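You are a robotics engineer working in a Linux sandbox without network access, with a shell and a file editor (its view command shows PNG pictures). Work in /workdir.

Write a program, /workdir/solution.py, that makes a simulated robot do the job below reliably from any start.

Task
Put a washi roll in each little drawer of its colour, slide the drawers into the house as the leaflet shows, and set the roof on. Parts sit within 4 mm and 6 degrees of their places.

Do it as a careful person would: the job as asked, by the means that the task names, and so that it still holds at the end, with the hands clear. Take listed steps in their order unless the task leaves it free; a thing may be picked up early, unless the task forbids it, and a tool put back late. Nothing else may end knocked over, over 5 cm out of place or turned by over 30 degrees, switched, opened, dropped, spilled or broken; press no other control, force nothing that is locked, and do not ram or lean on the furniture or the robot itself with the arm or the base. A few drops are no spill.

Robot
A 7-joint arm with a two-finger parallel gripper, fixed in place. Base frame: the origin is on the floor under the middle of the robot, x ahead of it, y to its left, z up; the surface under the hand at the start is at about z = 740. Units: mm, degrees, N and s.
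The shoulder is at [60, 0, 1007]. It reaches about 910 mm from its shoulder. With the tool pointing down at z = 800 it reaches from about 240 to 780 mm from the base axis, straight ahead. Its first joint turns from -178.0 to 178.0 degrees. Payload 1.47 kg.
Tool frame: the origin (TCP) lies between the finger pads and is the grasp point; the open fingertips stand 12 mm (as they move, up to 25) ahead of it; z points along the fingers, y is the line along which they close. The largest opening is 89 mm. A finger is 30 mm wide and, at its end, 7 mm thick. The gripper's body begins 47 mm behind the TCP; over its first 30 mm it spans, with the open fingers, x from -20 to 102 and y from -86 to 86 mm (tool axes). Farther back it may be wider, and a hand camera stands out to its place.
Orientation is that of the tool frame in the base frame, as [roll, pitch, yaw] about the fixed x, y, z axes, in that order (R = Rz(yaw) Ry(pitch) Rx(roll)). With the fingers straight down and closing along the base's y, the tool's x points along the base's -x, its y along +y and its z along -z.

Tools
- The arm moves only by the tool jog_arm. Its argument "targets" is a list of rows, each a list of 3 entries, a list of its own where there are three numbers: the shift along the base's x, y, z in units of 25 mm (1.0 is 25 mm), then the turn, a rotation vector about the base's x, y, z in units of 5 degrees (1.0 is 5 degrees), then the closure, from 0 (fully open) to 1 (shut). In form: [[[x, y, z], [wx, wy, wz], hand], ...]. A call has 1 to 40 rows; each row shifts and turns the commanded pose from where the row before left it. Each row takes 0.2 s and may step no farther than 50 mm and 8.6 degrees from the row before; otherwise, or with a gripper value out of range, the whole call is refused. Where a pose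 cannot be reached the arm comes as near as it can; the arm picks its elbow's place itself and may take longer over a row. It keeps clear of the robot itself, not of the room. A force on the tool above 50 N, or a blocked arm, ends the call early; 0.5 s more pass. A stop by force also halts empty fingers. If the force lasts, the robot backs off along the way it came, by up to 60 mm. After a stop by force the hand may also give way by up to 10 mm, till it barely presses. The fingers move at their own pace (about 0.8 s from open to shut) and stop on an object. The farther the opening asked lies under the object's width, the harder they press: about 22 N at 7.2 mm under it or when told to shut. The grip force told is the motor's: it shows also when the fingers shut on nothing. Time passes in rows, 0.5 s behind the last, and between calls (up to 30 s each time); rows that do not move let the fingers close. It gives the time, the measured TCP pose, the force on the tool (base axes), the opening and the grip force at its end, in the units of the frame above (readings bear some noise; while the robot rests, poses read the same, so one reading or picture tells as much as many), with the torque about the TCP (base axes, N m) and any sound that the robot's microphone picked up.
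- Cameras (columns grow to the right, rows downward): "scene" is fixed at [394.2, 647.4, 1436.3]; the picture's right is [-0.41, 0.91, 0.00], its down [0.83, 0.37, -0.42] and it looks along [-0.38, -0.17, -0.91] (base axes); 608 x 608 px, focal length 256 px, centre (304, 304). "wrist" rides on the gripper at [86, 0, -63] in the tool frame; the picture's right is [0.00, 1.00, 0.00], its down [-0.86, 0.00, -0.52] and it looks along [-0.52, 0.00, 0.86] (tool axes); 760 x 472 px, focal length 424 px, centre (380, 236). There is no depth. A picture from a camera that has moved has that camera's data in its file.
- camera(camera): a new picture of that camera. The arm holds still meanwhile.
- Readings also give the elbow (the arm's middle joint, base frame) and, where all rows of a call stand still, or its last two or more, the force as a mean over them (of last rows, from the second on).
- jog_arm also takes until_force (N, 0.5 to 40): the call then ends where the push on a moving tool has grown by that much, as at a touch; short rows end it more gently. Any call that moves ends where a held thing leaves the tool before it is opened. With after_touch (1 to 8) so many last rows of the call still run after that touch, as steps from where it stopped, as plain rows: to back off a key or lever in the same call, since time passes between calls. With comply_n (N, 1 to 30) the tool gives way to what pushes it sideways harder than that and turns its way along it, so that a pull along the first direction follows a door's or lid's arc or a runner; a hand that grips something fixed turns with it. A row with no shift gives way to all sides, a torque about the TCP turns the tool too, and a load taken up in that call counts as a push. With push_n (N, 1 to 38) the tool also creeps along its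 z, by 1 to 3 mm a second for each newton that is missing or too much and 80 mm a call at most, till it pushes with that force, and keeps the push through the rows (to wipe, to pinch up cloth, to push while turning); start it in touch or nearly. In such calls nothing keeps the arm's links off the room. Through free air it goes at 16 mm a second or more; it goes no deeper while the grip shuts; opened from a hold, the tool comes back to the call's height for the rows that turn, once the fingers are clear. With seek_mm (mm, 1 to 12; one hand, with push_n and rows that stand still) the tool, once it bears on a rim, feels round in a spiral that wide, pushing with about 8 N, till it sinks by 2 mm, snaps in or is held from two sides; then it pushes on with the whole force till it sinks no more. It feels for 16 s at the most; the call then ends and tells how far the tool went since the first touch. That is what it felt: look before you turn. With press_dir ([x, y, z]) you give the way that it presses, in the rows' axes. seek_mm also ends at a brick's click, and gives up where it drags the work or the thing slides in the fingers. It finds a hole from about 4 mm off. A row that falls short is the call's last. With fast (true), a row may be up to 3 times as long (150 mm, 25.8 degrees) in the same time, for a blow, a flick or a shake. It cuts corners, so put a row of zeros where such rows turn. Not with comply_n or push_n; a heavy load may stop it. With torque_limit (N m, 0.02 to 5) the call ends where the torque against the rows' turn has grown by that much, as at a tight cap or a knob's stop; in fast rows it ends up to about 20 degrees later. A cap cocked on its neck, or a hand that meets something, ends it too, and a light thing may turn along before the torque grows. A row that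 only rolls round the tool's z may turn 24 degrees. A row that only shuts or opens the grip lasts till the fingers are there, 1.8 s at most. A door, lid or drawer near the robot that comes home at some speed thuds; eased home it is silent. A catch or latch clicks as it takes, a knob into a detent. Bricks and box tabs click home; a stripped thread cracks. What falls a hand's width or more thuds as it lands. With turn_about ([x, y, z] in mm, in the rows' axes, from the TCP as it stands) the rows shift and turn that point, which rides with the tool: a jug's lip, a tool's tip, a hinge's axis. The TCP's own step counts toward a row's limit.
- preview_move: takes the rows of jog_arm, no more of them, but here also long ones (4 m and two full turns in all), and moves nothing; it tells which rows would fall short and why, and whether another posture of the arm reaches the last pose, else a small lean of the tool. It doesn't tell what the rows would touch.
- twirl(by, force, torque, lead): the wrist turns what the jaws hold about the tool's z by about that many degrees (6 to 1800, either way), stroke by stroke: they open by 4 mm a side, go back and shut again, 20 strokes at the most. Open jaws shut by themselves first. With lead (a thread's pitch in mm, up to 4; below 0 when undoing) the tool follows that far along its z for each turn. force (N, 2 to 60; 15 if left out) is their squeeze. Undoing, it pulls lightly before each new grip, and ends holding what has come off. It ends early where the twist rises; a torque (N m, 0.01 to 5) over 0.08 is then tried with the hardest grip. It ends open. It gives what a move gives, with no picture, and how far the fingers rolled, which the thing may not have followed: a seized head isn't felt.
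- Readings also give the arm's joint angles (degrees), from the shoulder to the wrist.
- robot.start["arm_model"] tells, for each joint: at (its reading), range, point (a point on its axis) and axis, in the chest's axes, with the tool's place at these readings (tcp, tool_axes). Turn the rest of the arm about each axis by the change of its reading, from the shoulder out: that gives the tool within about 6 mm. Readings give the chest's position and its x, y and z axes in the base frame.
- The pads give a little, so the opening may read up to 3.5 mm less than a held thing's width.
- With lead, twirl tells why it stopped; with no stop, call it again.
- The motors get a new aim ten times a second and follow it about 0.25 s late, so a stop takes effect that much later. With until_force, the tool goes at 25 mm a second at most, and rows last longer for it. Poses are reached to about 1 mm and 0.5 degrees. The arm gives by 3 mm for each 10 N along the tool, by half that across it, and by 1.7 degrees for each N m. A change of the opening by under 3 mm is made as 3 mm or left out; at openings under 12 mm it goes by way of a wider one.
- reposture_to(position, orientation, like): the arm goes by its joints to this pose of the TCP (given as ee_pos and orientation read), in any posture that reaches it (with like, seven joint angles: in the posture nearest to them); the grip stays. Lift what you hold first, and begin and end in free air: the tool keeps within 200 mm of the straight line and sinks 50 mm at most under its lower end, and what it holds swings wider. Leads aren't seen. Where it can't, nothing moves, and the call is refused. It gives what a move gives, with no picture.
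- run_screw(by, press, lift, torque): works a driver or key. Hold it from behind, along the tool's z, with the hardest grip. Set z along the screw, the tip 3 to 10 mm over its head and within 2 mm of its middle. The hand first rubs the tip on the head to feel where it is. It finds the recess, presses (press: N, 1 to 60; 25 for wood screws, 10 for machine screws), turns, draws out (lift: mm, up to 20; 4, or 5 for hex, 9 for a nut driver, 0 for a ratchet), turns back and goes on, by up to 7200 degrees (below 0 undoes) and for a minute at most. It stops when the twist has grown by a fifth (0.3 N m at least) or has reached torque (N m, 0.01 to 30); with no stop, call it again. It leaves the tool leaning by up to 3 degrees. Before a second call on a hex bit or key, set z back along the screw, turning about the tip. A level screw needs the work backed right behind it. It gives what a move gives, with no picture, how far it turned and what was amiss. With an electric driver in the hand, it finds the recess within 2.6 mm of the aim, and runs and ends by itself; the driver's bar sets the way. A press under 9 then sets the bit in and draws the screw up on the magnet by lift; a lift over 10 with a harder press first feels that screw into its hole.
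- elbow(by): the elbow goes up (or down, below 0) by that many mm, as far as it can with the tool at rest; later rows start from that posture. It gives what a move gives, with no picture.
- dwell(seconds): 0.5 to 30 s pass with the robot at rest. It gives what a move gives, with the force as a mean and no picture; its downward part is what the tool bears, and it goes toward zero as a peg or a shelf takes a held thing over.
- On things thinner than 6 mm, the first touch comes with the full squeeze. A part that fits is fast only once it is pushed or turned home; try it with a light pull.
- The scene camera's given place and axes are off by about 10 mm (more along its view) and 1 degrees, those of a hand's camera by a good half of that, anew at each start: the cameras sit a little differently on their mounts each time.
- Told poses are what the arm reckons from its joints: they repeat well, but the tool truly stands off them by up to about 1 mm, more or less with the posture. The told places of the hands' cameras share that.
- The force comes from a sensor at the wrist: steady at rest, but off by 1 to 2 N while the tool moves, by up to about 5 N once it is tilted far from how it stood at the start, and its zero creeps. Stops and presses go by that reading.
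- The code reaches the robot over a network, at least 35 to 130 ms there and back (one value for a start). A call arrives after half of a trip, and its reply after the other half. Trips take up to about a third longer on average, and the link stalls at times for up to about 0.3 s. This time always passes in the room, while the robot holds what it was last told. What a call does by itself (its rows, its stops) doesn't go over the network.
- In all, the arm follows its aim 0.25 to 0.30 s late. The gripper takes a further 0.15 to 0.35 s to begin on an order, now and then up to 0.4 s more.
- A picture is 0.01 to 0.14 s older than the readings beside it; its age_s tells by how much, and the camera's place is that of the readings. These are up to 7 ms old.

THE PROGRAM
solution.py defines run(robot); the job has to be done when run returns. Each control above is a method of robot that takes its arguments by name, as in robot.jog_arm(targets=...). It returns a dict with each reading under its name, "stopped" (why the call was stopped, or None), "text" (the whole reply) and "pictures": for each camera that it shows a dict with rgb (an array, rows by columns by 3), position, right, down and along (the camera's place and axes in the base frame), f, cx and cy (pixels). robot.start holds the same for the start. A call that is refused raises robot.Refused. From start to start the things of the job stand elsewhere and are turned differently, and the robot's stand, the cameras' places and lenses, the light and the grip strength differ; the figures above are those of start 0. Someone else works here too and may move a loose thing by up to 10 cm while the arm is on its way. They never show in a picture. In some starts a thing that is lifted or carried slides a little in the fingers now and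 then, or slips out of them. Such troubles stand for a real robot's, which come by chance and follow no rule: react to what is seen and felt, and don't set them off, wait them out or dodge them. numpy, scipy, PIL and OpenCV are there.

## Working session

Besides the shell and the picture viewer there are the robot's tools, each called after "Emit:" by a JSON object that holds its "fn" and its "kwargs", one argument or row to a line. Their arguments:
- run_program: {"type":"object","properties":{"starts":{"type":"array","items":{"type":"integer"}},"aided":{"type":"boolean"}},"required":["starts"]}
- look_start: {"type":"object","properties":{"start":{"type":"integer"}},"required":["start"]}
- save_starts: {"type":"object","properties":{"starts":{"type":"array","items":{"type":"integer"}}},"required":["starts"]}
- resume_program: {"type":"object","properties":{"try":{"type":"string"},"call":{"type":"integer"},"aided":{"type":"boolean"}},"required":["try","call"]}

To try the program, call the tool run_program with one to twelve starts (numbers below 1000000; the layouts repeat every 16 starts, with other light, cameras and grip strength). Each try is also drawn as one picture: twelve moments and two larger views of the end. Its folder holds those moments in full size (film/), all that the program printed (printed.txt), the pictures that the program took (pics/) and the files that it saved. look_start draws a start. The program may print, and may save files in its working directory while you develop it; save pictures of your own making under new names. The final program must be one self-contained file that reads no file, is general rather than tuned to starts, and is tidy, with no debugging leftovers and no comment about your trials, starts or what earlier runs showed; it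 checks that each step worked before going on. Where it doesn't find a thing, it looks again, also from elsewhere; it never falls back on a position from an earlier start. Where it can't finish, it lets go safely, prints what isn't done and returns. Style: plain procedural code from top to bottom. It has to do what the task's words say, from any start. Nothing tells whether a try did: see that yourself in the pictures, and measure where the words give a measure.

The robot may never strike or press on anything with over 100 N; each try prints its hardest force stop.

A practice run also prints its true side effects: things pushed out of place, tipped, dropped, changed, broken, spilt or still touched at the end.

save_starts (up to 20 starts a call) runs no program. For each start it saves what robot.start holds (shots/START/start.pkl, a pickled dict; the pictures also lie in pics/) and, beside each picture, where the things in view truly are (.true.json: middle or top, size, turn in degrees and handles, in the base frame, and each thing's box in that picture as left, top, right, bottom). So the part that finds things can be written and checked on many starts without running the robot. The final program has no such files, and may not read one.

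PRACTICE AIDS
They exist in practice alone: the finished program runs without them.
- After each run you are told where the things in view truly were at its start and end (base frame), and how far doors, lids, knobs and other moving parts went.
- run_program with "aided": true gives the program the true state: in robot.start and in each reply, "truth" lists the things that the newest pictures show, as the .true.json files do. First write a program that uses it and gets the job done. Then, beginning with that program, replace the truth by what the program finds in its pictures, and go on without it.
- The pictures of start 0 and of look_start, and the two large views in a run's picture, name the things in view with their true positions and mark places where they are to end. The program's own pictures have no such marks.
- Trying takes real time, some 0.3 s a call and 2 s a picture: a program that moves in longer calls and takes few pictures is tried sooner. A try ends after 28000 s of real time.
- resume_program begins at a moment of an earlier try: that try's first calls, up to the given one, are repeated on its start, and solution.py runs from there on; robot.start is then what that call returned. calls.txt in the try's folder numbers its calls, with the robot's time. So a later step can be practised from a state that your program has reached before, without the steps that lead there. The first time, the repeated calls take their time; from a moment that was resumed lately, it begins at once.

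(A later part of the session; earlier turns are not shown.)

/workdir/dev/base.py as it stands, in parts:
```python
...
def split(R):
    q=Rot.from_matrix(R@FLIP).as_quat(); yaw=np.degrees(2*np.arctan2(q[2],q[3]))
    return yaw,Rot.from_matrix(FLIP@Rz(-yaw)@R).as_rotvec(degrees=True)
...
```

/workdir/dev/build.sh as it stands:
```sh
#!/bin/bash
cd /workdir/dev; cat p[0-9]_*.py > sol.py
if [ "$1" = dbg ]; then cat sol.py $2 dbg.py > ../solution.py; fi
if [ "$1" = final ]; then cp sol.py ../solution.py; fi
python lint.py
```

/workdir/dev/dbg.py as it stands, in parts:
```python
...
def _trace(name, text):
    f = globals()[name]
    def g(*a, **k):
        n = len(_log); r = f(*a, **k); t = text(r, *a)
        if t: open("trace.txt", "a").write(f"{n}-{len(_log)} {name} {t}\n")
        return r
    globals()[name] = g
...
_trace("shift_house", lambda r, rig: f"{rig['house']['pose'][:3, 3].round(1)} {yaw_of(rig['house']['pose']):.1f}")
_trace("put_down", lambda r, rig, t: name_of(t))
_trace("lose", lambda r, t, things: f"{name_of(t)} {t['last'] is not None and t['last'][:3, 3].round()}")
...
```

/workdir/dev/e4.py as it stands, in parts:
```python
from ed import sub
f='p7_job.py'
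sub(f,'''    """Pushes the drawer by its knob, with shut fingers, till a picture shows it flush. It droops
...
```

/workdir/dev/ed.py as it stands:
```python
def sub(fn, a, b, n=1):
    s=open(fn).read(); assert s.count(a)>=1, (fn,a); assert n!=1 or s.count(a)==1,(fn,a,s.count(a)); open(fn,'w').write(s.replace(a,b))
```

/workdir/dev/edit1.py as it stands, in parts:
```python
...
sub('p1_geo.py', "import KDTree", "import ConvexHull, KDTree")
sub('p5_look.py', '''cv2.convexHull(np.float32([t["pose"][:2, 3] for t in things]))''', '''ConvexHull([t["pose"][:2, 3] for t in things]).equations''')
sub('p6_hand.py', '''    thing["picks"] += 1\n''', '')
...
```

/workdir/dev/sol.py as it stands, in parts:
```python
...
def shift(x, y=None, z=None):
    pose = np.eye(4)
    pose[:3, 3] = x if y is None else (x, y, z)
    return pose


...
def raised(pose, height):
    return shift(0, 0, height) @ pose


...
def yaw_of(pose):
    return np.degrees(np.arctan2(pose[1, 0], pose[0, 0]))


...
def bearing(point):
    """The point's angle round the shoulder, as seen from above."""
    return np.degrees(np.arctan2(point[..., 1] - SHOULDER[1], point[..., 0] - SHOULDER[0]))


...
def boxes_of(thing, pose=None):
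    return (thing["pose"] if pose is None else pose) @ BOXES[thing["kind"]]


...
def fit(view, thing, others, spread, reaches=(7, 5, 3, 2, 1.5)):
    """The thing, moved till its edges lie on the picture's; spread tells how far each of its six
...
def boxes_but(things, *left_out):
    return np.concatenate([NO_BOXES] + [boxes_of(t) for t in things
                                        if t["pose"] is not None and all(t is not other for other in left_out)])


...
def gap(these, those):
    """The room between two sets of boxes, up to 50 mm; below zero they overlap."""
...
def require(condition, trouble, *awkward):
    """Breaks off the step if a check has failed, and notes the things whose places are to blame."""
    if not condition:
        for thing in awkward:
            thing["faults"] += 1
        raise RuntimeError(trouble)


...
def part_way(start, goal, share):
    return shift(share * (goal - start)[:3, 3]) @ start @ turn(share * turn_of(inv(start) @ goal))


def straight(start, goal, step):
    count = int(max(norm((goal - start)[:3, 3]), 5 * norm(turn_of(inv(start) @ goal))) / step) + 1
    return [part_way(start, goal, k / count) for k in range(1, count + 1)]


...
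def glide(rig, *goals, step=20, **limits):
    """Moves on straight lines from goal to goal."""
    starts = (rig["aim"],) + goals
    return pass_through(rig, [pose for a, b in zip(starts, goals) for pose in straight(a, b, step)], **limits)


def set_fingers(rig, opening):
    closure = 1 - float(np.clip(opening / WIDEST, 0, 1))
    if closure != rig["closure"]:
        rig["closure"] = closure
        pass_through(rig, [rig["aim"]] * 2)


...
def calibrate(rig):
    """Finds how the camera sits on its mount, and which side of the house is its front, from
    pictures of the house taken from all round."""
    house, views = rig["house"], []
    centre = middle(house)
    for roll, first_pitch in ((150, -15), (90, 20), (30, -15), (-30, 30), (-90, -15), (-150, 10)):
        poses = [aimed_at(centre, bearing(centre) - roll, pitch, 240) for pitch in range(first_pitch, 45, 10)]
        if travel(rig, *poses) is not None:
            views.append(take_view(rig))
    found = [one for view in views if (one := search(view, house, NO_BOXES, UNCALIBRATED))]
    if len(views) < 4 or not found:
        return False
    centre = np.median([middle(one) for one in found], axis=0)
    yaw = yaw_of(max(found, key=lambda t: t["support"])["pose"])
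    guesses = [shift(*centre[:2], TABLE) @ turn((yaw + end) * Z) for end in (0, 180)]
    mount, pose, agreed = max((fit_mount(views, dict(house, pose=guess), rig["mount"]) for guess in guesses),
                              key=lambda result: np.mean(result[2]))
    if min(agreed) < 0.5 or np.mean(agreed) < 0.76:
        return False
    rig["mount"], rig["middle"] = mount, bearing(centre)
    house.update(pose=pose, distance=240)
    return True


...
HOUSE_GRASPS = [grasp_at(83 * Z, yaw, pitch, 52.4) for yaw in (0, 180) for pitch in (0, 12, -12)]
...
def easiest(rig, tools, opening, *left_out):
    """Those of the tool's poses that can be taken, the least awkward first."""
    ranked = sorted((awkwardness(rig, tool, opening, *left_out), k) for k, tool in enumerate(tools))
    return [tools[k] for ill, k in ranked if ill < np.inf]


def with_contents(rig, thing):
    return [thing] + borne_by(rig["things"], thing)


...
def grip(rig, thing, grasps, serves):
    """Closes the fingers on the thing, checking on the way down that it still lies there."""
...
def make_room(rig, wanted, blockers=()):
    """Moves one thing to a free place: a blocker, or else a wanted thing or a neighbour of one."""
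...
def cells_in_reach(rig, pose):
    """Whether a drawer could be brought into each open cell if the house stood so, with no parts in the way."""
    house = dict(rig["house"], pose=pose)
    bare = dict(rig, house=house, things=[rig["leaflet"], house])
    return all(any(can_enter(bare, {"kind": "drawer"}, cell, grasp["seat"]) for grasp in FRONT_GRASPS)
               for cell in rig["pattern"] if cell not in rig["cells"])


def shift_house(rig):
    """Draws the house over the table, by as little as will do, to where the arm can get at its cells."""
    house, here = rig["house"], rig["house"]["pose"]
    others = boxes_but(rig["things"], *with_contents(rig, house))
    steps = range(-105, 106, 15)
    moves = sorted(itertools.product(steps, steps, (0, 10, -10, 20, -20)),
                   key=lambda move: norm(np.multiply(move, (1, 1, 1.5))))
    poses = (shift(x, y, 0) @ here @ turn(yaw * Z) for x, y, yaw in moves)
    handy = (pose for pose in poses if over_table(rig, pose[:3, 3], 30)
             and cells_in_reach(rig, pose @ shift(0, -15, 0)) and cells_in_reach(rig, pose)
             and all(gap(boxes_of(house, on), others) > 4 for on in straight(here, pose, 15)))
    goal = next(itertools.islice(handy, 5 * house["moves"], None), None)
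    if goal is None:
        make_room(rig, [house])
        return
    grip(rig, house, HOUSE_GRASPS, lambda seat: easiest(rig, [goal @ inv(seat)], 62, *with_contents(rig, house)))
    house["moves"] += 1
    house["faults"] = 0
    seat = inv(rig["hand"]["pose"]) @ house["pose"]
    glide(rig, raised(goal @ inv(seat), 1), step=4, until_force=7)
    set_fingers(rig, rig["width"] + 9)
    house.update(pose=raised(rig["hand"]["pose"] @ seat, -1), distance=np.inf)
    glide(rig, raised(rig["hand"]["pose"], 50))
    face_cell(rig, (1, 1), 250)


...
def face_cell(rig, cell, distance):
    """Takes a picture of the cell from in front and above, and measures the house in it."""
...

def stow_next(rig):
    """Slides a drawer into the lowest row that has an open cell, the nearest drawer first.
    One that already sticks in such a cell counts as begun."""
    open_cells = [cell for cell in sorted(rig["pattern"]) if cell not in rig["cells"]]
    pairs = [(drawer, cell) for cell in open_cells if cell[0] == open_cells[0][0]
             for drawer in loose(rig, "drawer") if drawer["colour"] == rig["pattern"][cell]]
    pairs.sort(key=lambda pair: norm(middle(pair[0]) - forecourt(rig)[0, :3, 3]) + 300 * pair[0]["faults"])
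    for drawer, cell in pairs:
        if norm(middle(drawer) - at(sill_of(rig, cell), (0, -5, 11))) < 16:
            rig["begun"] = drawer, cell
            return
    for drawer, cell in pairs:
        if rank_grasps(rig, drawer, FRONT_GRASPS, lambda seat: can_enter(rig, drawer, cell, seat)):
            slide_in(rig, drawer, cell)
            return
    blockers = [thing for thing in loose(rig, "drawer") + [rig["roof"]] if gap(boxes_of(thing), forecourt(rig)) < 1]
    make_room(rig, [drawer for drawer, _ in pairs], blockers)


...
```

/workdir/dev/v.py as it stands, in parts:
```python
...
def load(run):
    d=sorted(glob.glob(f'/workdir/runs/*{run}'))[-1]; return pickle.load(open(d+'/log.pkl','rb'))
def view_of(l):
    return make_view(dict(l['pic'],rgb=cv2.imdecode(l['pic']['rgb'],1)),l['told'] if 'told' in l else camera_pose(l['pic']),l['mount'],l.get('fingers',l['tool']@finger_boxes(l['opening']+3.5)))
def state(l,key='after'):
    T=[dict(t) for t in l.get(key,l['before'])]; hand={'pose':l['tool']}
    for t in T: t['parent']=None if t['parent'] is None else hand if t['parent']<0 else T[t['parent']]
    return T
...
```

```bash
cd /workdir/dev && cat > hz.py <<'E'
from v import *
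from multiprocessing import Pool
def one(run):
    L=load(run); k=next(i for i,l in enumerate(L) if l['where'][1].startswith('survey')); z0=L[k]['before'][1]['pose'][2,3]; out=[]
    for i,l in enumerate(L):
        if l['where'][0].startswith('check_hold') and l['where'][1].startswith('house_stands') and 'approach' in ''.join(l['where']):
            T=state(l); h=T[1]
            if h['pose'] is None: continue
            v=view_of(l); o=boxes_but(T,h); r=[]
            for hh,sp in ((h,(4,4,0.6,0.1,0.1,3)),(dict(h,pose=raised(h['pose'],z0-h['pose'][2,3])),(4,4,0.1,0.1,0.1,3))):
                f=max((fit(v,hh,o,sp,(*w,7,5,3,2,1.5)) for w in ((),(16,12,9))),key=lambda t:t['support']); r.append(f)
            d=inv(r[0]['pose'])@r[1]['pose']
            out.append([r[0]['pose'][2,3]-z0,r[1]['pose'][2,3]-z0,d[0,3],d[1,3],r[0]['support'],r[1]['support']])
    a=np.array(out); np.set_printoptions(precision=2)
    return f"{run} z0 {z0-740:.1f} old dz {a[:,0].min():.1f}..{a[:,0].max():.1f} new {a[:,1].min():.1f}..{a[:,1].max():.1f} |dx| {abs(a[:,2]).max():.1f} |dy| {abs(a[:,3]).max():.1f} support old {a[:,4].min():.2f}/{a[:,4].mean():.2f} new {a[:,5].min():.2f}/{a[:,5].mean():.2f}"
runs=[d.split('/')[-1] for d in sorted(glob.glob('/workdir/runs/04[239]_start*'))]
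with Pool(4) as p:
    for s in p.imap(one,runs): print(s)
E
nproc; time python hz.py
```

```text
2
042_start116 z0 -0.1 old dz 0.1..0.5 new 0.1..0.2 |dx| 0.3 |dy| 0.3 support old 0.93/0.95 new 0.93/0.94
042_start117 z0 -0.0 old dz 0.2..0.4 new 0.0..0.2 |dx| 0.3 |dy| 0.3 support old 0.94/0.96 new 0.94/0.95
042_start118 z0 0.6 old dz 0.0..0.4 new 0.0..0.2 |dx| 0.2 |dy| 0.2 support old 0.95/0.96 new 0.95/0.96
042_start119 z0 0.5 old dz -0.1..0.3 new -0.1..0.1 |dx| 0.2 |dy| 0.2 support old 0.95/0.98 new 0.95/0.98
042_start120 z0 -0.0 old dz -0.2..0.1 new -0.0..0.1 |dx| 0.1 |dy| 0.1 support old 0.92/0.95 new 0.92/0.95
042_start121 z0 0.3 old dz 0.2..0.5 new 0.0..0.3 |dx| 0.3 |dy| 0.3 support old 0.91/0.94 new 0.89/0.93
042_start122 z0 0.2 old dz 0.1..0.6 new 0.0..0.3 |dx| 0.4 |dy| 0.4 support old 0.92/0.95 new 0.92/0.95
042_start123 z0 0.1 old dz -0.0..0.4 new -0.0..0.2 |dx| 0.3 |dy| 0.3 support old 0.95/0.97 new 0.95/0.97
042_start124 z0 -0.2 old dz 0.1..0.6 new 0.0..0.2 |dx| 0.3 |dy| 0.4 support old 0.92/0.94 new 0.92/0.94
042_start125 z0 -0.3 old dz -0.0..0.6 new -0.0..0.3 |dx| 0.4 |dy| 0.4 support old 0.93/0.95 new 0.92/0.94
042_start126 z0 0.1 old dz -0.1..0.3 new -0.0..0.1 |dx| 0.2 |dy| 0.2 support old 0.93/0.94 new 0.92/0.94
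042_start127 z0 0.4 old dz -0.1..0.2 new -0.0..0.1 |dx| 0.1 |dy| 0.1 support old 0.94/0.95 new 0.93/0.95
043_start128 z0 0.5 old dz -0.2..0.5 new -0.1..0.3 |dx| 0.4 |dy| 0.3 support old 0.88/0.92 new 0.88/0.92
043_start129 z0 -0.3 old dz 0.1..0.6 new 0.0..0.3 |dx| 0.4 |dy| 0.4 support old 0.91/0.94 new 0.90/0.94
043_start130 z0 -0.1 old dz -0.1..0.1 new -0.0..0.1 |dx| 0.1 |dy| 0.1 support old 0.94/0.95 new 0.93/0.95
043_start131 z0 -0.5 old dz -0.3..0.1 new -0.1..0.1 |dx| 0.2 |dy| 0.2 support old 0.87/0.93 new 0.87/0.93
043_start137 z0 -1.0 old dz 0.5..1.4 new 0.1..0.4 |dx| 1.2 |dy| 1.2 support old 0.93/0.95 new 0.84/0.90
043_start138 z0 -0.8 old dz -0.3..0.2 new -0.0..0.1 |dx| 0.2 |dy| 0.2 support old 0.92/0.95 new 0.92/0.95
043_start140 z0 1.3 old dz -1.1..0.5 new -0.3..0.2 |dx| 0.6 |dy| 0.8 support old 0.91/0.94 new 0.87/0.92
043_start141 z0 0.1 old dz 0.0..0.6 new 0.0..0.2 |dx| 0.4 |dy| 0.4 support old 0.92/0.95 new 0.89/0.94
043_start142 z0 -0.1 old dz -0.1..0.3 new -0.0..0.1 |dx| 0.2 |dy| 0.2 support old 0.93/0.95 new 0.93/0.95
043_start143 z0 -0.4 old dz -0.2..0.4 new -0.0..0.2 |dx| 0.2 |dy| 0.3 support old 0.93/0.96 new 0.91/0.95
049_start156 z0 0.1 old dz 0.1..0.5 new 0.0..0.2 |dx| 0.3 |dy| 0.3 support old 0.95/0.97 new 0.95/0.97
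049_start157 z0 -1.2 old dz -2.1..0.2 new -0.3..0.1 |dx| 1.9 |dy| 2.7 support old 0.92/0.95 new 0.59/0.91
real	0m27.715s
user	0m52.733s
sys	0m1.794s
```

```bash
cd /workdir/dev && ./build.sh final; cd .. && diff dev/final_044.py solution.py; grep -nE "open\(|pickle|truth|DEBUG|import (os|sys|time)" solution.py; awk 'length>120' solution.py | wc -l; md5sum solution.py
```

```text
713a714,717
> def fell_short(reply):
>     return "out of reach" in reply.get("text", "")
> 
> 
719a724
>     rig["cramped"] |= fell_short(reply)
752c757
<         if rig["reply"]["stopped"] or norm((rig["hand"]["pose"] - part[-1])[:3, 3]) > 6:
---
>         if reply["stopped"] or fell_short(reply) or norm((rig["hand"]["pose"] - part[-1])[:3, 3]) > 6:
900,902c905,907
<     """Takes the arm to an easy posture if its shoulder has flipped over, or if its elbow has swung
<     more than so many mm to the left, where it meets the camera's mast."""
<     angle = bearing(rig["hand"]["pose"][:3, 3])
---
>     """Takes the arm to an easy posture if it has fallen short of a pose, if its shoulder has flipped over or
>     wound up, or if its elbow has swung more than so many mm to the left, where it meets the camera's mast."""
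>     angle, joints = bearing(rig["hand"]["pose"][:3, 3]), rig["reply"]["joint angles"]
904c909
<     if left < limit and abs(rig["reply"]["joint angles"][2]) < 100:
---
>     if not rig["cramped"] and abs(joints[2]) < 100 and abs(joints[0]) < 165 and left < limit:
911a917
>     rig["cramped"] = False
917c923
<         if attempt == 2:
---
>         if attempt == 2 or rig["cramped"]:
1286c1292,1295
<     require(glide(rig, nearest_turn(rig, tools), step=10, until_force=6), "the roll met something above its drawer")
---
>     tool = nearest_turn(rig, tools)
>     if not glide(rig, tool, step=10, until_force=6):
>         require(norm((rig["hand"]["pose"] - tool)[:3, 3]) < 4, "the roll can't be brought down into its drawer")
>         glide(rig, raised(rig["hand"]["pose"], 1.5))
1674c1683,1684
<            "aim": np.eye(4), "closure": 0.0, "mount": np.eye(4), "pattern": None, "cells": {}, "begun": None}
---
>            "aim": np.eye(4), "closure": 0.0, "cramped": False, "mount": np.eye(4), "pattern": None, "cells": {},
>            "begun": None}
0
0f775b6f9b98dc32368b82079c044544  solution.py
```

Emit:
{"fn": "run_program", "kwargs": {
  "starts": [172,173,174,175,160,161,162,163]
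}}

```text
start 172: the program ran to its end; ended at 1281 s after 784 calls; force stops 0; side effects: none; picture: runs/050_start172/film.png
truly, at the start (base frame, mm): drawer house middle [198.0, 451.0, 789.0], turned 48.0 degrees; teal matchbox tray middle [-262.0, 290.0, 756.0], turned 10.0 degrees; teal washi roll middle [555.0, 497.0, 753.0], turned 92.0 degrees; yellow matchbox tray middle [-112.0, 306.0, 757.0], turned 45.0 degrees; yellow washi roll middle [328.0, 609.0, 752.0], turned 150.0 degrees; pink matchbox tray middle [-125.0, 543.0, 757.0], turned 1.0 degrees; pink washi roll middle [323.0, 464.0, 753.0], turned 78.0 degrees; yellow matchbox tray middle [-290.0, 384.0, 756.0], turned -11.0 degrees; yellow washi roll middle [314.0, 533.0, 753.0], turned -88.0 degrees; pink matchbox tray middle [-205.0, 543.0, 757.0], turned 1.0 degrees; pink washi roll middle [513.0, 303.0, 752.0], turned 84.0 degrees; teal matchbox tray middle [-20.0, 548.0, 757.0], turned 68.0 degrees; teal washi roll middle [529.0, 396.0, 753.0], turned 105.0 degrees; pink matchbox tray middle [-124.0, 448.0, 757.0], turned 1.0 degrees; pink washi roll middle [454.0, 334.0, 753.0], turned -95.0 degrees; teal matchbox tray middle [2.0, 352.0, 756.0], turned -3.0 degrees
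truly, at the end (base frame, mm): drawer house middle [191.0, 457.0, 789.0], turned 51.0 degrees; teal matchbox tray middle [197.0, 453.0, 815.0], turned 52.0 degrees; yellow matchbox tray middle [224.0, 488.0, 815.0], turned 52.0 degrees; pink matchbox tray middle [196.0, 453.0, 790.0], turned 52.0 degrees; yellow matchbox tray middle [168.0, 418.0, 790.0], turned 52.0 degrees; pink matchbox tray middle [168.0, 418.0, 815.0], turned 52.0 degrees; teal matchbox tray middle [224.0, 488.0, 790.0], turned 52.0 degrees; pink matchbox tray middle [225.0, 488.0, 765.0], turned 52.0 degrees; teal matchbox tray middle [168.0, 418.0, 765.0], turned 52.0 degrees; yellow matchbox tray middle [196.0, 453.0, 765.0], turned 52.0 degrees; card roof middle [190.0, 458.0, 856.0], turned -128.0 degrees; drawer house parts board middle [441.0, 457.0, 743.0], turned 2.0 degrees; drawer house leaflet middle [148.0, 751.0, 873.0], turned -2.0 degrees
Trouble: the yellow roll slipped out of the fingers.
Trouble: the teal roll slipped out of the fingers.
Trouble: the yellow drawer can't be taken as it lies.
Trouble: the yellow drawer can't be taken as it lies.
Done: the drawers are filled and in the house, and the roof is on.

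start 173: the program ran to its end; ended at 1072 s after 606 calls; force stops 0; side effects: none; picture: runs/050_start173/film.png
truly, at the start (base frame, mm): drawer house middle [186.0, 488.0, 789.0], turned 59.0 degrees; teal matchbox tray middle [-211.0, 408.0, 756.0], turned -21.0 degrees; teal washi roll middle [405.0, 503.0, 753.0], turned 105.0 degrees; yellow matchbox tray middle [-32.0, 315.0, 757.0], turned 48.0 degrees; yellow washi roll middle [566.0, 289.0, 751.0], turned -150.0 degrees; pink matchbox tray middle [-50.0, 551.0, 757.0], turned 3.0 degrees; pink washi roll middle [403.0, 291.0, 751.0], turned 153.0 degrees; yellow matchbox tray middle [-130.0, 356.0, 757.0], turned -172.0 degrees; yellow washi roll middle [342.0, 406.0, 753.0], turned -60.0 degrees; pink matchbox tray middle [-130.0, 547.0, 757.0], turned 3.0 degrees; pink washi roll middle [585.0, 375.0, 753.0], turned -61.0 degrees; teal matchbox tray middle [28.0, 521.0, 757.0], turned -55.0 degrees; teal washi roll middle [346.0, 341.0, 753.0], turned 161.0 degrees; pink matchbox tray middle [-45.0, 457.0, 757.0], turned 3.0 degrees; pink washi roll middle [609.0, 448.0, 753.0], turned -106.0 degrees; teal matchbox tray middle [30.0, 406.0, 757.0], turned -97.0 degrees
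truly, at the end (base frame, mm): drawer house middle [180.0, 490.0, 789.0], turned 62.0 degrees; teal matchbox tray middle [186.0, 487.0, 815.0], turned 62.0 degrees; yellow matchbox tray middle [186.0, 488.0, 765.0], turned 62.0 degrees; pink matchbox tray middle [186.0, 487.0, 790.0], turned 62.0 degrees; yellow matchbox tray middle [165.0, 447.0, 790.0], turned 62.0 degrees; pink matchbox tray middle [164.0, 447.0, 815.0], turned 62.0 degrees; teal matchbox tray middle [207.0, 526.0, 790.0], turned 62.0 degrees; pink matchbox tray middle [207.0, 527.0, 765.0], turned 62.0 degrees; teal matchbox tray middle [165.0, 447.0, 765.0], turned 62.0 degrees; yellow matchbox tray middle [207.0, 527.0, 815.0], turned 62.0 degrees; card roof middle [180.0, 490.0, 856.0], turned 62.0 degrees; drawer house parts board middle [465.0, 449.0, 743.0], turned -1.0 degrees; drawer house leaflet middle [229.0, 794.0, 873.0], turned 8.0 degrees; drawer house parts board middle [-65.0, 456.0, 743.0], turned 3.0 degrees
Done: the drawers are filled and in the house, and the roof is on.

start 174: the program ran to its end; ended at 1197 s after 708 calls; force stops 0; side effects: none; picture: runs/050_start174/film.png
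truly, at the start (base frame, mm): drawer house middle [200.0, 473.0, 789.0], turned 168.0 degrees; teal matchbox tray middle [-240.0, 325.0, 757.0], turned -27.0 degrees; teal washi roll middle [578.0, 319.0, 753.0], turned 30.0 degrees; yellow matchbox tray middle [-39.0, 510.0, 757.0], turned -173.0 degrees; yellow washi roll middle [478.0, 288.0, 751.0], turned 178.0 degrees; pink matchbox tray middle [-120.0, 543.0, 757.0], turned 0.0 degrees; yellow matchbox tray middle [-150.0, 315.0, 757.0], turned -160.0 degrees; pink matchbox tray middle [-210.0, 543.0, 757.0], turned 132.0 degrees; pink washi roll middle [362.0, 345.0, 753.0], turned 78.0 degrees; teal matchbox tray middle [-17.0, 600.0, 757.0], turned -70.0 degrees; teal washi roll middle [583.0, 430.0, 753.0], turned -116.0 degrees; pink matchbox tray middle [-99.0, 437.0, 757.0], turned -177.0 degrees; teal matchbox tray middle [-39.0, 314.0, 757.0], turned 13.0 degrees; teal washi roll middle [420.0, 389.0, 753.0], turned -162.0 degrees; yellow matchbox tray middle [-228.0, 433.0, 757.0], turned -133.0 degrees; yellow washi roll middle [337.0, 291.0, 752.0], turned 170.0 degrees
truly, at the end (base frame, mm): drawer house middle [200.0, 461.0, 789.0], turned 170.0 degrees; teal matchbox tray middle [201.0, 467.0, 815.0], turned 170.0 degrees; yellow matchbox tray middle [201.0, 469.0, 765.0], turned 170.0 degrees; pink matchbox tray middle [201.0, 468.0, 790.0], turned 170.0 degrees; yellow matchbox tray middle [245.0, 460.0, 790.0], turned 170.0 degrees; pink matchbox tray middle [245.0, 460.0, 815.0], turned 170.0 degrees; teal matchbox tray middle [246.0, 460.0, 765.0], turned 170.0 degrees; pink matchbox tray middle [156.0, 476.0, 765.0], turned 170.0 degrees; teal matchbox tray middle [157.0,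 475.0, 790.0], turned 170.0 degrees; yellow matchbox tray middle [157.0, 475.0, 815.0], turned 170.0 degrees; card roof middle [200.0, 461.0, 856.0], turned 170.0 degrees; drawer house leaflet middle [171.0, 774.0, 873.0], turned -4.0 degrees; drawer house parts board middle [456.0, 446.0, 743.0], turned -1.0 degrees; drawer house parts board middle [-140.0, 448.0, 743.0], turned 0.0 degrees
Trouble: the pink roll slipped out of the fingers.
Trouble: the teal roll slipped out of the fingers.
Trouble: the house can't be reached with the drawer.
Trouble: the house can't be reached with the drawer.
Trouble: the teal drawer isn't where it was.
Done: the drawers are filled and in the house, and the roof is on.

start 175: the program ran to its end; ended at 1133 s after 678 calls; force stops 0; side effects: none; picture: runs/050_start175/film.png
truly, at the start (base frame, mm): drawer house middle [434.0, 486.0, 789.0], turned 178.0 degrees; teal matchbox tray middle [84.0, 542.0, 756.0], turned 29.0 degrees; teal washi roll middle [731.0, 110.0, 753.0], turned -34.0 degrees; yellow matchbox tray middle [289.0, 520.0, 757.0], turned -140.0 degrees; yellow washi roll middle [630.0, 48.0, 753.0], turned 31.0 degrees; pink matchbox tray middle [298.0, 681.0, 757.0], turned -45.0 degrees; pink washi roll middle [710.0, 177.0, 753.0], turned -48.0 degrees; yellow matchbox tray middle [82.0, 677.0, 757.0], turned -133.0 degrees; yellow washi roll middle [522.0, 182.0, 753.0], turned -119.0 degrees; pink matchbox tray middle [241.0, 737.0, 757.0], turned -45.0 degrees; pink washi roll middle [640.0, 363.0, 753.0], turned -145.0 degrees; teal matchbox tray middle [376.0, 633.0, 757.0], turned 177.0 degrees; teal washi roll middle [534.0, 319.0, 751.0], turned 124.0 degrees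; pink matchbox tray middle [231.0, 613.0, 757.0], turned -45.0 degrees; pink washi roll middle [579.0, 279.0, 753.0], turned 123.0 degrees; teal matchbox tray middle [198.0, 490.0, 757.0], turned 116.0 degrees
truly, at the end (base frame, mm): drawer house middle [410.0, 441.0, 789.0], turned -162.0 degrees; teal matchbox tray middle [365.0, 433.0, 790.0], turned -162.0 degrees; yellow matchbox tray middle [408.0, 448.0, 765.0], turned -162.0 degrees; pink matchbox tray middle [408.0, 447.0, 790.0], turned -161.0 degrees; yellow matchbox tray middle [365.0, 433.0, 815.0], turned -162.0 degrees; pink matchbox tray middle [451.0, 461.0, 815.0], turned -162.0 degrees; teal matchbox tray middle [408.0, 448.0, 815.0], turned -162.0 degrees; pink matchbox tray middle [365.0, 434.0, 765.0], turned -161.0 degrees; teal matchbox tray middle [450.0, 462.0, 765.0], turned -162.0 degrees; yellow matchbox tray middle [451.0, 462.0, 790.0], turned -162.0 degrees; card roof middle [410.0, 441.0, 856.0], turned 18.0 degrees; drawer house parts board middle [217.0, 628.0, 743.0], turned -45.0 degrees; drawer house leaflet middle [618.0, 672.0, 873.0], turned -48.0 degrees
truly, parts that move: carton front wall turns from 90 (shut) to 0 (open) degrees: 0 at the start, 0 to 0 on the way, 0 at the end
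Trouble: the yellow roll slipped out of the fingers.
Trouble: the pink roll isn't where it was.
Done: the drawers are filled and in the house, and the roof is on.

start 160: the program ran to its end; ended at 1061 s after 602 calls; force stops 0; side effects: none; picture: runs/050_start160/film.png
truly, at the start (base frame, mm): drawer house middle [172.0, 600.0, 789.0], turned -29.0 degrees; teal matchbox tray middle [-209.0, 467.0, 757.0], turned 111.0 degrees; teal washi roll middle [477.0, 493.0, 753.0], turned 105.0 degrees; yellow matchbox tray middle [-4.0, 496.0, 757.0], turned 176.0 degrees; yellow washi roll middle [432.0, 406.0, 751.0], turned 91.0 degrees; pink matchbox tray middle [-96.0, 646.0, 757.0], turned -1.0 degrees; pink washi roll middle [530.0, 625.0, 753.0], turned -95.0 degrees; yellow matchbox tray middle [-248.0, 543.0, 757.0], turned 79.0 degrees; yellow washi roll middle [368.0, 595.0, 753.0], turned 124.0 degrees; pink matchbox tray middle [-176.0, 647.0, 757.0], turned -1.0 degrees; pink washi roll middle [563.0, 441.0, 753.0], turned -111.0 degrees; teal matchbox tray middle [-118.0, 448.0, 757.0], turned -83.0 degrees; teal washi roll middle [539.0, 492.0, 753.0], turned -170.0 degrees; pink matchbox tray middle [-98.0, 551.0, 757.0], turned -1.0 degrees; pink washi roll middle [495.0, 403.0, 751.0], turned -106.0 degrees; teal matchbox tray middle [-16.0, 403.0, 757.0], turned 107.0 degrees
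truly, at the end (base frame, mm): drawer house middle [176.0, 610.0, 789.0], turned -27.0 degrees; teal matchbox tray middle [172.0, 603.0, 815.0], turned -27.0 degrees; yellow matchbox tray middle [173.0, 604.0, 765.0], turned -26.0 degrees; pink matchbox tray middle [173.0, 604.0, 790.0], turned -27.0 degrees; yellow matchbox tray middle [213.0, 584.0, 815.0], turned -26.0 degrees; pink matchbox tray middle [133.0, 624.0, 815.0], turned -26.0 degrees; teal matchbox tray middle [213.0, 584.0, 790.0], turned -27.0 degrees; pink matchbox tray middle [213.0, 584.0, 765.0], turned -27.0 degrees; teal matchbox tray middle [132.0, 623.0, 765.0], turned -26.0 degrees; yellow matchbox tray middle [133.0, 624.0, 790.0], turned -27.0 degrees; card roof middle [175.0, 611.0, 856.0], turned 153.0 degrees; drawer house parts board middle [-118.0, 551.0, 743.0], turned -1.0 degrees; drawer house parts board middle [438.0, 565.0, 743.0], turned -2.0 degrees; drawer house leaflet middle [192.0, 878.0, 873.0], turned 0.0 degrees
Done: the drawers are filled and in the house, and the roof is on.

start 161: the program ran to its end; ended at 1092 s after 641 calls; force stops 0; side effects: none; picture: runs/050_start161/film.png
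truly, at the start (base frame, mm): drawer house middle [147.0, 558.0, 789.0], turned -45.0 degrees; teal washi roll middle [392.0, 468.0, 753.0], turned -66.0 degrees; yellow matchbox tray middle [10.0, 494.0, 757.0], turned -65.0 degrees; yellow washi roll middle [504.0, 544.0, 753.0], turned -35.0 degrees; pink matchbox tray middle [-92.0, 601.0, 757.0], turned 43.0 degrees; pink washi roll middle [369.0, 561.0, 753.0], turned -96.0 degrees; yellow matchbox tray middle [-85.0, 427.0, 757.0], turned 1.0 degrees; yellow washi roll middle [615.0, 439.0, 753.0], turned -171.0 degrees; pink washi roll middle [342.0, 361.0, 753.0], turned 167.0 degrees; teal matchbox tray middle [-9.0, 658.0, 757.0], turned 93.0 degrees; teal washi roll middle [613.0, 536.0, 753.0], turned 37.0 degrees; pink matchbox tray middle [-79.0, 504.0, 757.0], turned 9.0 degrees; pink washi roll middle [568.0, 345.0, 751.0], turned 161.0 degrees; teal matchbox tray middle [3.0, 383.0, 757.0], turned -42.0 degrees; teal washi roll middle [486.0, 359.0, 753.0], turned 111.0 degrees; yellow washi roll middle [624.0, 369.0, 753.0], turned 157.0 degrees
truly, at the end (base frame, mm): drawer house middle [150.0, 564.0, 789.0], turned -45.0 degrees; teal matchbox tray middle [145.0, 560.0, 815.0], turned -44.0 degrees; yellow matchbox tray middle [145.0, 559.0, 765.0], turned -44.0 degrees; pink matchbox tray middle [145.0, 560.0, 790.0], turned -45.0 degrees; yellow matchbox tray middle [113.0, 591.0, 790.0], turned -44.0 degrees; pink matchbox tray middle [113.0, 592.0, 815.0], turned -44.0 degrees; teal matchbox tray middle [177.0, 528.0, 790.0], turned -45.0 degrees; pink matchbox tray middle [178.0, 528.0, 765.0], turned -45.0 degrees; teal matchbox tray middle [113.0, 591.0, 765.0], turned -44.0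 degrees; yellow matchbox tray middle [178.0, 528.0, 815.0], turned -45.0 degrees; card roof middle [150.0, 565.0, 856.0], turned -45.0 degrees; drawer house parts board middle [-106.0, 522.0, 743.0], turned 1.0 degrees; drawer house leaflet middle [180.0, 798.0, 873.0], turned 0.0 degrees
Trouble: the teal roll slipped out of the fingers.
Trouble: the yellow roll slipped out of the fingers.
Trouble: the yellow roll slipped out of the fingers.
Done: the drawers are filled and in the house, and the roof is on.

start 162: the program ran to its end; ended at 1027 s after 607 calls; force stops 0; side effects: none; picture: runs/050_start162/film.png
truly, at the start (base frame, mm): drawer house middle [163.0, 504.0, 789.0], turned -112.0 degrees; teal matchbox tray middle [-215.0, 390.0, 757.0], turned -29.0 degrees; teal washi roll middle [360.0, 386.0, 752.0], turned 33.0 degrees; yellow washi roll middle [422.0, 553.0, 753.0], turned 89.0 degrees; pink matchbox tray middle [-71.0, 600.0, 757.0], turned 0.0 degrees; pink washi roll middle [540.0, 532.0, 753.0], turned -5.0 degrees; yellow washi roll middle [628.0, 585.0, 753.0], turned 121.0 degrees; pink matchbox tray middle [-151.0, 600.0, 757.0], turned 0.0 degrees; pink washi roll middle [629.0, 366.0, 753.0], turned 49.0 degrees; teal matchbox tray middle [-225.0, 513.0, 757.0], turned 80.0 degrees; teal washi roll middle [488.0, 425.0, 753.0], turned 8.0 degrees; pink washi roll middle [386.0, 463.0, 753.0], turned -31.0 degrees; teal matchbox tray middle [1.0, 393.0, 757.0], turned -152.0 degrees; teal washi roll middle [368.0, 588.0, 753.0], turned -1.0 degrees; yellow washi roll middle [625.0, 453.0, 753.0], turned -103.0 degrees; card roof middle [418.0, 649.0, 772.0], turned -2.0 degrees
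truly, at the end (base frame, mm): drawer house middle [188.0, 499.0, 789.0], turned -105.0 degrees; teal matchbox tray middle [181.0, 501.0, 815.0], turned -105.0 degrees; yellow matchbox tray middle [181.0, 501.0, 765.0], turned -105.0 degrees; pink matchbox tray middle [181.0, 501.0, 790.0], turned -106.0 degrees; yellow matchbox tray middle [193.0, 544.0, 790.0], turned -105.0 degrees; pink matchbox tray middle [193.0, 544.0, 815.0], turned -105.0 degrees; teal matchbox tray middle [170.0, 458.0, 790.0], turned -105.0 degrees; pink matchbox tray middle [169.0, 458.0, 765.0], turned -106.0 degrees; teal matchbox tray middle [193.0, 544.0, 765.0], turned -105.0 degrees; yellow matchbox tray middle [170.0, 457.0, 815.0], turned -105.0 degrees; card roof middle [188.0, 499.0, 856.0], turned 75.0 degrees; drawer house parts board middle [-91.0, 506.0, 743.0], turned 0.0 degrees; drawer house leaflet middle [174.0, 796.0, 873.0], turned 0.0 degrees
Done: the drawers are filled and in the house, and the roof is on.

start 163: the program ran to its end; ended at 1055 s after 615 calls; force stops 0; side effects: none; picture: runs/050_start163/film.png
truly, at the start (base frame, mm): drawer house middle [110.0, 574.0, 789.0], turned -78.0 degrees; teal matchbox tray middle [-247.0, 415.0, 757.0], turned -45.0 degrees; teal washi roll middle [319.0, 417.0, 753.0], turned 90.0 degrees; yellow matchbox tray middle [-27.0, 602.0, 757.0], turned 72.0 degrees; yellow washi roll middle [311.0, 549.0, 751.0], turned -143.0 degrees; pink matchbox tray middle [-126.0, 636.0, 757.0], turned -94.0 degrees; pink washi roll middle [587.0, 615.0, 753.0], turned 117.0 degrees; yellow matchbox tray middle [-156.0, 452.0, 757.0], turned 164.0 degrees; yellow washi roll middle [377.0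, 410.0, 753.0], turned -124.0 degrees; pink matchbox tray middle [-225.0, 639.0, 757.0], turned -35.0 degrees; pink washi roll middle [568.0, 485.0, 753.0], turned 9.0 degrees; teal matchbox tray middle [6.0, 699.0, 756.0], turned 134.0 degrees; teal washi roll middle [337.0, 614.0, 753.0], turned 93.0 degrees; pink matchbox tray middle [-116.0, 564.0, 757.0], turned 1.0 degrees; pink washi roll middle [587.0, 424.0, 753.0], turned -77.0 degrees; teal matchbox tray middle [-35.0, 415.0, 757.0], turned 75.0 degrees
truly, at the end (base frame, mm): drawer house middle [118.0, 573.0, 789.0], turned -77.0 degrees; teal matchbox tray middle [121.0, 528.0, 790.0], turned -77.0 degrees; yellow matchbox tray middle [101.0, 616.0, 790.0], turned -77.0 degrees; pink matchbox tray middle [111.0, 572.0, 790.0], turned -77.0 degrees; yellow matchbox tray middle [110.0, 572.0, 765.0], turned -76.0 degrees; pink matchbox tray middle [100.0, 616.0, 815.0], turned -77.0 degrees; teal matchbox tray middle [111.0, 572.0, 815.0], turned -77.0 degrees; pink matchbox tray middle [121.0, 528.0, 765.0], turned -77.0 degrees; teal matchbox tray middle [100.0, 615.0, 765.0], turned -77.0 degrees; yellow matchbox tray middle [122.0, 528.0, 815.0], turned -77.0 degrees; card roof middle [118.0, 573.0, 856.0], turned -77.0 degrees; drawer house parts board middle [-136.0, 564.0, 743.0], turned 1.0 degrees; drawer house leaflet middle [167.0, 885.0, 873.0], turned 4.0 degrees
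Done: the drawers are filled and in the house, and the roof is on.
```

```bash
cd /workdir/dev && cp ../solution.py final_050.py && mkdir -p old10 && cp p[0-9]_*.py old10/ && python - <<'E'
from ed import sub
sub('p7_job.py','''def shift_house(rig):
    """Draws the house over the table, by as little as will do, to where the arm can get at its cells."""
    house, here = rig["house"], rig["house"]["pose"]
    others = boxes_but(rig["things"], *with_contents(rig, house))
    steps''','''def way_is_free(rig, goal):
    house = rig["house"]
    others = boxes_but(rig["things"], *with_contents(rig, house))
    return all(gap(boxes_of(house, pose), others) > 4 for pose in straight(house["pose"], goal, 15))


def draw_house(rig, goal):
    """Takes the house by the block on its top and draws it over the table to the goal."""
    house = rig["house"]
    grip(rig, house, HOUSE_GRASPS, lambda seat: easiest(rig, [goal @ inv(seat)], 62, *with_contents(rig, house)))
    house["moves"] += 1
    house["faults"] = 0
    seat = inv(rig["hand"]["pose"]) @ house["pose"]
    glide(rig, raised(goal @ inv(seat), 1), step=4, until_force=7)
    set_fingers(rig, rig["width"] + 9)
    house.update(pose=raised(rig["hand"]["pose"] @ seat, -1), distance=np.inf)
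    glide(rig, raised(rig["hand"]["pose"], 50))
    face_cell(rig, (1, 1), 250)


def shift_house(rig):
    """Shifts the house, by as little as will do, to where the arm can get at its cells."""
    house, here = rig["house"], rig["house"]["pose"]
    steps''')
sub('p7_job.py','''             and cells_in_reach(rig, pose @ shift(0, -15, 0)) and cells_in_reach(rig, pose)
             and all(gap(boxes_of(house, on), others) > 4 for on in straight(here, pose, 15)))
    goal = next(itertools.islice(handy, 5 * house["moves"], None), None)
    if goal is None:
        make_room(rig, [house])
        return
    grip(rig, house, HOUSE_GRASPS, lambda seat: easiest(rig, [goal @ inv(seat)], 62, *with_contents(rig, house)))
    house["moves"] += 1
    house["faults"] = 0
    seat = inv(rig["hand"]["pose"]) @ house["pose"]
    glide(rig, raised(goal @ inv(seat), 1), step=4, until_force=7)
    set_fingers(rig, rig["width"] + 9)
    house.update(pose=raised(rig["hand"]["pose"] @ seat, -1), distance=np.inf)
    glide(rig, raised(rig["hand"]["pose"], 50))
    face_cell(rig, (1, 1), 250)
''','''             and cells_in_reach(rig, pose @ shift(0, -15, 0)) and cells_in_reach(rig, pose) and way_is_free(rig, pose))
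    goal = next(itertools.islice(handy, 5 * house["moves"], None), None)
    if goal is None:
        make_room(rig, [house])
    else:
        draw_house(rig, goal)


def straying(rig):
    """How far the house is from where it was found, as a share of the 50 mm and 30 degrees allowed."""
    off = inv(rig["home"]) @ rig["house"]["pose"]
    return max(norm(off[:2, 3]) / 50, abs(yaw_of(off)) / 30)


def return_house(rig):
    """Draws the house back till it is well within the limits of its place."""
    rig["returns"] += 1
    goal = part_way(rig["house"]["pose"], rig["home"], 1 - 0.5 / straying(rig))
    require(way_is_free(rig, goal), "something is in the house's way back")
    draw_house(rig, goal)
''')
sub('p7_job.py','''        stow_next(rig)
    else:
''','''        stow_next(rig)
    elif straying(rig) > 0.8 and rig["returns"] < 3:
        return_house(rig)
    else:
''')
sub('p7_job.py','''           "begun": None}''','''           "begun": None, "returns": 0}''')
sub('p5_look.py','''    rig["mount"], rig["middle"] = mount, bearing(centre)
''','''    rig.update(mount=mount, middle=bearing(centre), home=pose)
''')
sub('dbg.py','''_trace("put_down"''','''_trace("return_house", lambda r, rig: f"{rig['house']['pose'][:3, 3].round(1)} {yaw_of(rig['house']['pose']):.1f} {straying(rig):.2f}")
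_trace("put_down"''')
E
./build.sh dbg; awk 'length>120' sol.py | wc -l; sed -n '/^def take_next_step/,/^def work/p' sol.py
```

```text
0
def take_next_step(rig):
    """Does the one thing that is due as matters stand."""
    lost = [thing for thing in rig["things"] if thing["pose"] is None and thing["parent"] is None]
    awkward = [thing for thing in rig["things"][2:] if thing["faults"] > 1 and thing["parent"] is None]
    if "table" not in rig:
        learn_the_table(rig)
    elif rig["begun"] and rig["house"]["faults"] < 2:
        push_home(rig, *rig["begun"])
    elif lost:
        find(rig, lost[0])
    elif awkward:
        make_room(rig, awkward[:1])
    elif empty_drawers(rig):
        look_at(rig, middle(rig["house"]), 330)
        if all(thing["pose"] is not None for thing in rig["things"]):
            fill_next(rig)
    elif rig["house"]["faults"] > (1 if rig["begun"] else 2) or not cells_in_reach(rig, rig["house"]["pose"]):
        shift_house(rig)
    elif len(rig["cells"]) < 9:
        stow_next(rig)
    elif straying(rig) > 0.8 and rig["returns"] < 3:
        return_house(rig)
    else:
        check_cells(rig)
        if rig["roof"]["pose"] is not None:
            set_roof(rig)


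def work(rig):
```

Emit:
{"fn": "run_program", "kwargs": {
  "starts": [175,159]
}}

```text
start 175: the program ran to its end; ended at 1179 s after 695 calls; force stops 0; side effects: none; picture: runs/051_start175/film.png
truly, at the start (base frame, mm): drawer house middle [434.0, 486.0, 789.0], turned 178.0 degrees; teal matchbox tray middle [84.0, 542.0, 756.0], turned 29.0 degrees; teal washi roll middle [731.0, 110.0, 753.0], turned -34.0 degrees; yellow matchbox tray middle [289.0, 520.0, 757.0], turned -140.0 degrees; yellow washi roll middle [630.0, 48.0, 753.0], turned 31.0 degrees; pink matchbox tray middle [298.0, 681.0, 757.0], turned -45.0 degrees; pink washi roll middle [710.0, 177.0, 753.0], turned -48.0 degrees; yellow matchbox tray middle [82.0, 677.0, 757.0], turned -133.0 degrees; yellow washi roll middle [522.0, 182.0, 753.0], turned -119.0 degrees; pink matchbox tray middle [241.0, 737.0, 757.0], turned -45.0 degrees; pink washi roll middle [640.0, 363.0, 753.0], turned -145.0 degrees; teal matchbox tray middle [376.0, 633.0, 757.0], turned 177.0 degrees; teal washi roll middle [534.0, 319.0, 751.0], turned 124.0 degrees; pink matchbox tray middle [231.0, 613.0, 757.0], turned -45.0 degrees; pink washi roll middle [579.0, 279.0, 753.0], turned 123.0 degrees; teal matchbox tray middle [198.0, 490.0, 757.0], turned 116.0 degrees
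truly, at the end (base frame, mm): drawer house middle [420.0, 466.0, 789.0], turned -172.0 degrees; teal matchbox tray middle [374.0, 467.0, 790.0], turned -172.0 degrees; yellow matchbox tray middle [419.0, 473.0, 765.0], turned -172.0 degrees; pink matchbox tray middle [419.0, 473.0, 790.0], turned -173.0 degrees; yellow matchbox tray middle [374.0, 467.0, 815.0], turned -172.0 degrees; pink matchbox tray middle [464.0, 478.0, 815.0], turned -172.0 degrees; teal matchbox tray middle [419.0, 472.0, 815.0], turned -172.0 degrees; pink matchbox tray middle [374.0, 466.0, 765.0], turned -172.0 degrees; teal matchbox tray middle [463.0, 479.0, 765.0], turned -173.0 degrees; yellow matchbox tray middle [463.0, 479.0, 790.0], turned -172.0 degrees; card roof middle [419.0, 466.0, 856.0], turned 8.0 degrees; drawer house leaflet middle [618.0, 672.0, 873.0], turned -48.0 degrees; drawer house parts board middle [217.0, 628.0, 743.0], turned -45.0 degrees
truly, parts that move: carton front wall turns from 90 (shut) to 0 (open) degrees: 0 at the start, 0 to 0 on the way, 0 at the end
[146] Trouble: the house can't be reached with the drawer.
[179] Trouble: the roof slipped out of the fingers.
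Done: the drawers are filled and in the house, and the roof is on.
pictures 187 real 833

start 159: the program ran to its end; ended at 1080 s after 649 calls; force stops 0; side effects: none; picture: runs/051_start159/film.png
truly, at the start (base frame, mm): drawer house middle [434.0, 486.0, 789.0], turned 178.0 degrees; teal matchbox tray middle [84.0, 542.0, 756.0], turned 29.0 degrees; teal washi roll middle [731.0, 110.0, 753.0], turned -34.0 degrees; yellow matchbox tray middle [289.0, 520.0, 757.0], turned -140.0 degrees; yellow washi roll middle [630.0, 48.0, 753.0], turned 31.0 degrees; pink matchbox tray middle [298.0, 681.0, 757.0], turned -45.0 degrees; pink washi roll middle [710.0, 177.0, 753.0], turned -48.0 degrees; yellow matchbox tray middle [82.0, 677.0, 757.0], turned -133.0 degrees; yellow washi roll middle [522.0, 182.0, 753.0], turned -119.0 degrees; pink matchbox tray middle [241.0, 737.0, 757.0], turned -45.0 degrees; pink washi roll middle [640.0, 363.0, 753.0], turned -145.0 degrees; teal matchbox tray middle [376.0, 633.0, 757.0], turned 177.0 degrees; teal washi roll middle [534.0, 319.0, 751.0], turned 124.0 degrees; pink matchbox tray middle [231.0, 613.0, 757.0], turned -45.0 degrees; pink washi roll middle [579.0, 279.0, 753.0], turned 123.0 degrees; teal matchbox tray middle [198.0, 490.0, 757.0], turned 116.0 degrees
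truly, at the end (base frame, mm): drawer house middle [421.0, 465.0, 789.0], turned -170.0 degrees; teal matchbox tray middle [375.0, 464.0, 790.0], turned -170.0 degrees; yellow matchbox tray middle [420.0, 471.0, 765.0], turned -171.0 degrees; pink matchbox tray middle [420.0, 471.0, 790.0], turned -170.0 degrees; yellow matchbox tray middle [375.0, 465.0, 815.0], turned -171.0 degrees; pink matchbox tray middle [464.0, 478.0, 815.0], turned -170.0 degrees; teal matchbox tray middle [420.0, 471.0, 815.0], turned -170.0 degrees; pink matchbox tray middle [375.0, 463.0, 765.0], turned -171.0 degrees; teal matchbox tray middle [465.0, 478.0, 765.0], turned -170.0 degrees; yellow matchbox tray middle [465.0, 478.0, 790.0], turned -170.0 degrees; card roof middle [421.0, 465.0, 856.0], turned 9.0 degrees; drawer house leaflet middle [618.0, 672.0, 873.0], turned -48.0 degrees; drawer house parts board middle [217.0, 628.0, 743.0], turned -45.0 degrees
truly, parts that move: carton front wall turns from 90 (shut) to 0 (open) degrees: 0 at the start, 0 to 0 on the way, 0 at the end
Done: the drawers are filled and in the house, and the roof is on.
pictures 175 real 779
```

```bash
cd /workdir/dev && sed -i 's/rig\["returns"\] < 3/rig["returns"] < 2/' p7_job.py && grep -E "return_house|shift_house|SHORT|set_roof|lower_roof|lose roof" ../runs/051_start175/trace.txt | cut -c1-150 && python v.py 051_start175 171 172 173 177 178 179 182 185 186 sc=0.55 marks=0
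```

```text
68-71 shift_house [403.  454.3 739.9] -162.6
172-175 return_house [419.5 465.9 740.5] -172.3 0.50
179-179 lose roof [616. 339. 780.]
185-186 lower_roof True
181-187 set_roof [ 0.6 -0.7 89.3]
```

View /workdir/dev/t.png

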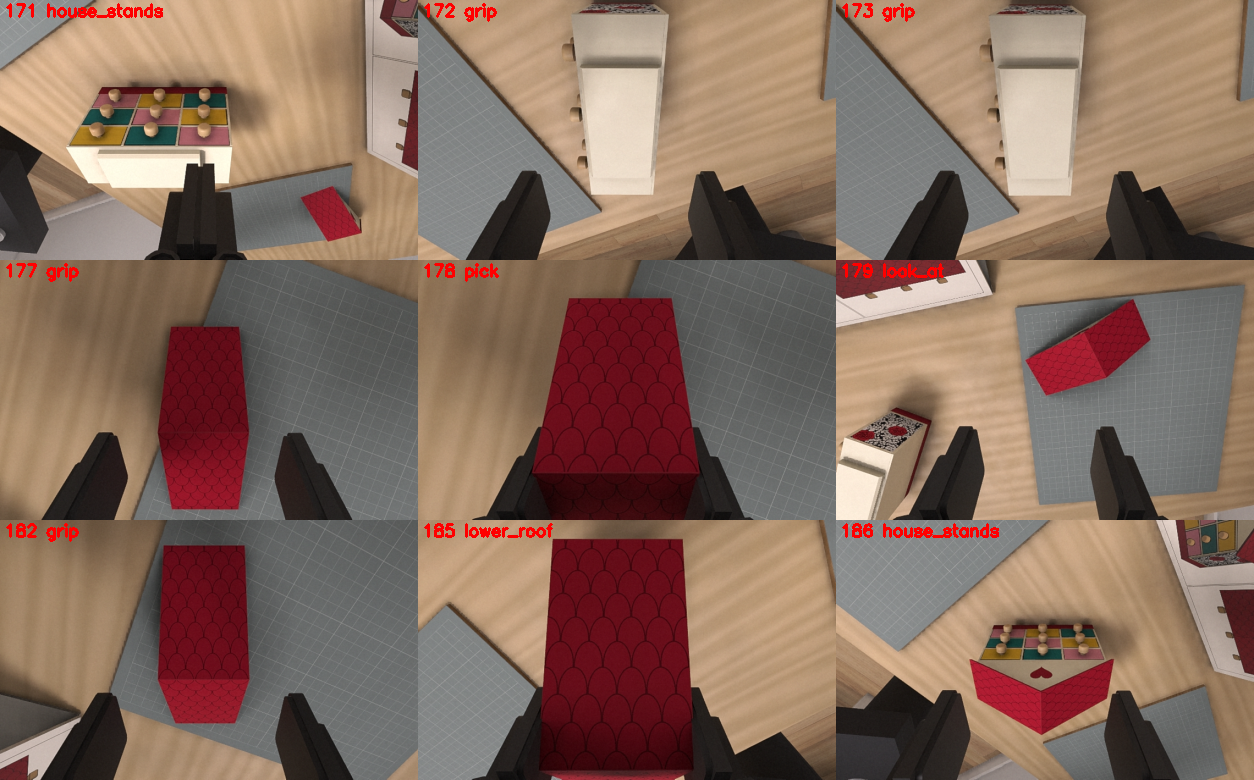

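```bash
cd /workdir/dev && ./build.sh final; cd .. && cp solution.py dev/final_052.py; grep -nE "open\(|pickle|truth|DEBUG|import (os|sys|time)" solution.py; awk 'length>120' solution.py | wc -l; wc -l solution.py; md5sum solution.py
```

```text
0
1720 solution.py
bc8244b5ac0951838f928be00326aa49  solution.py
```

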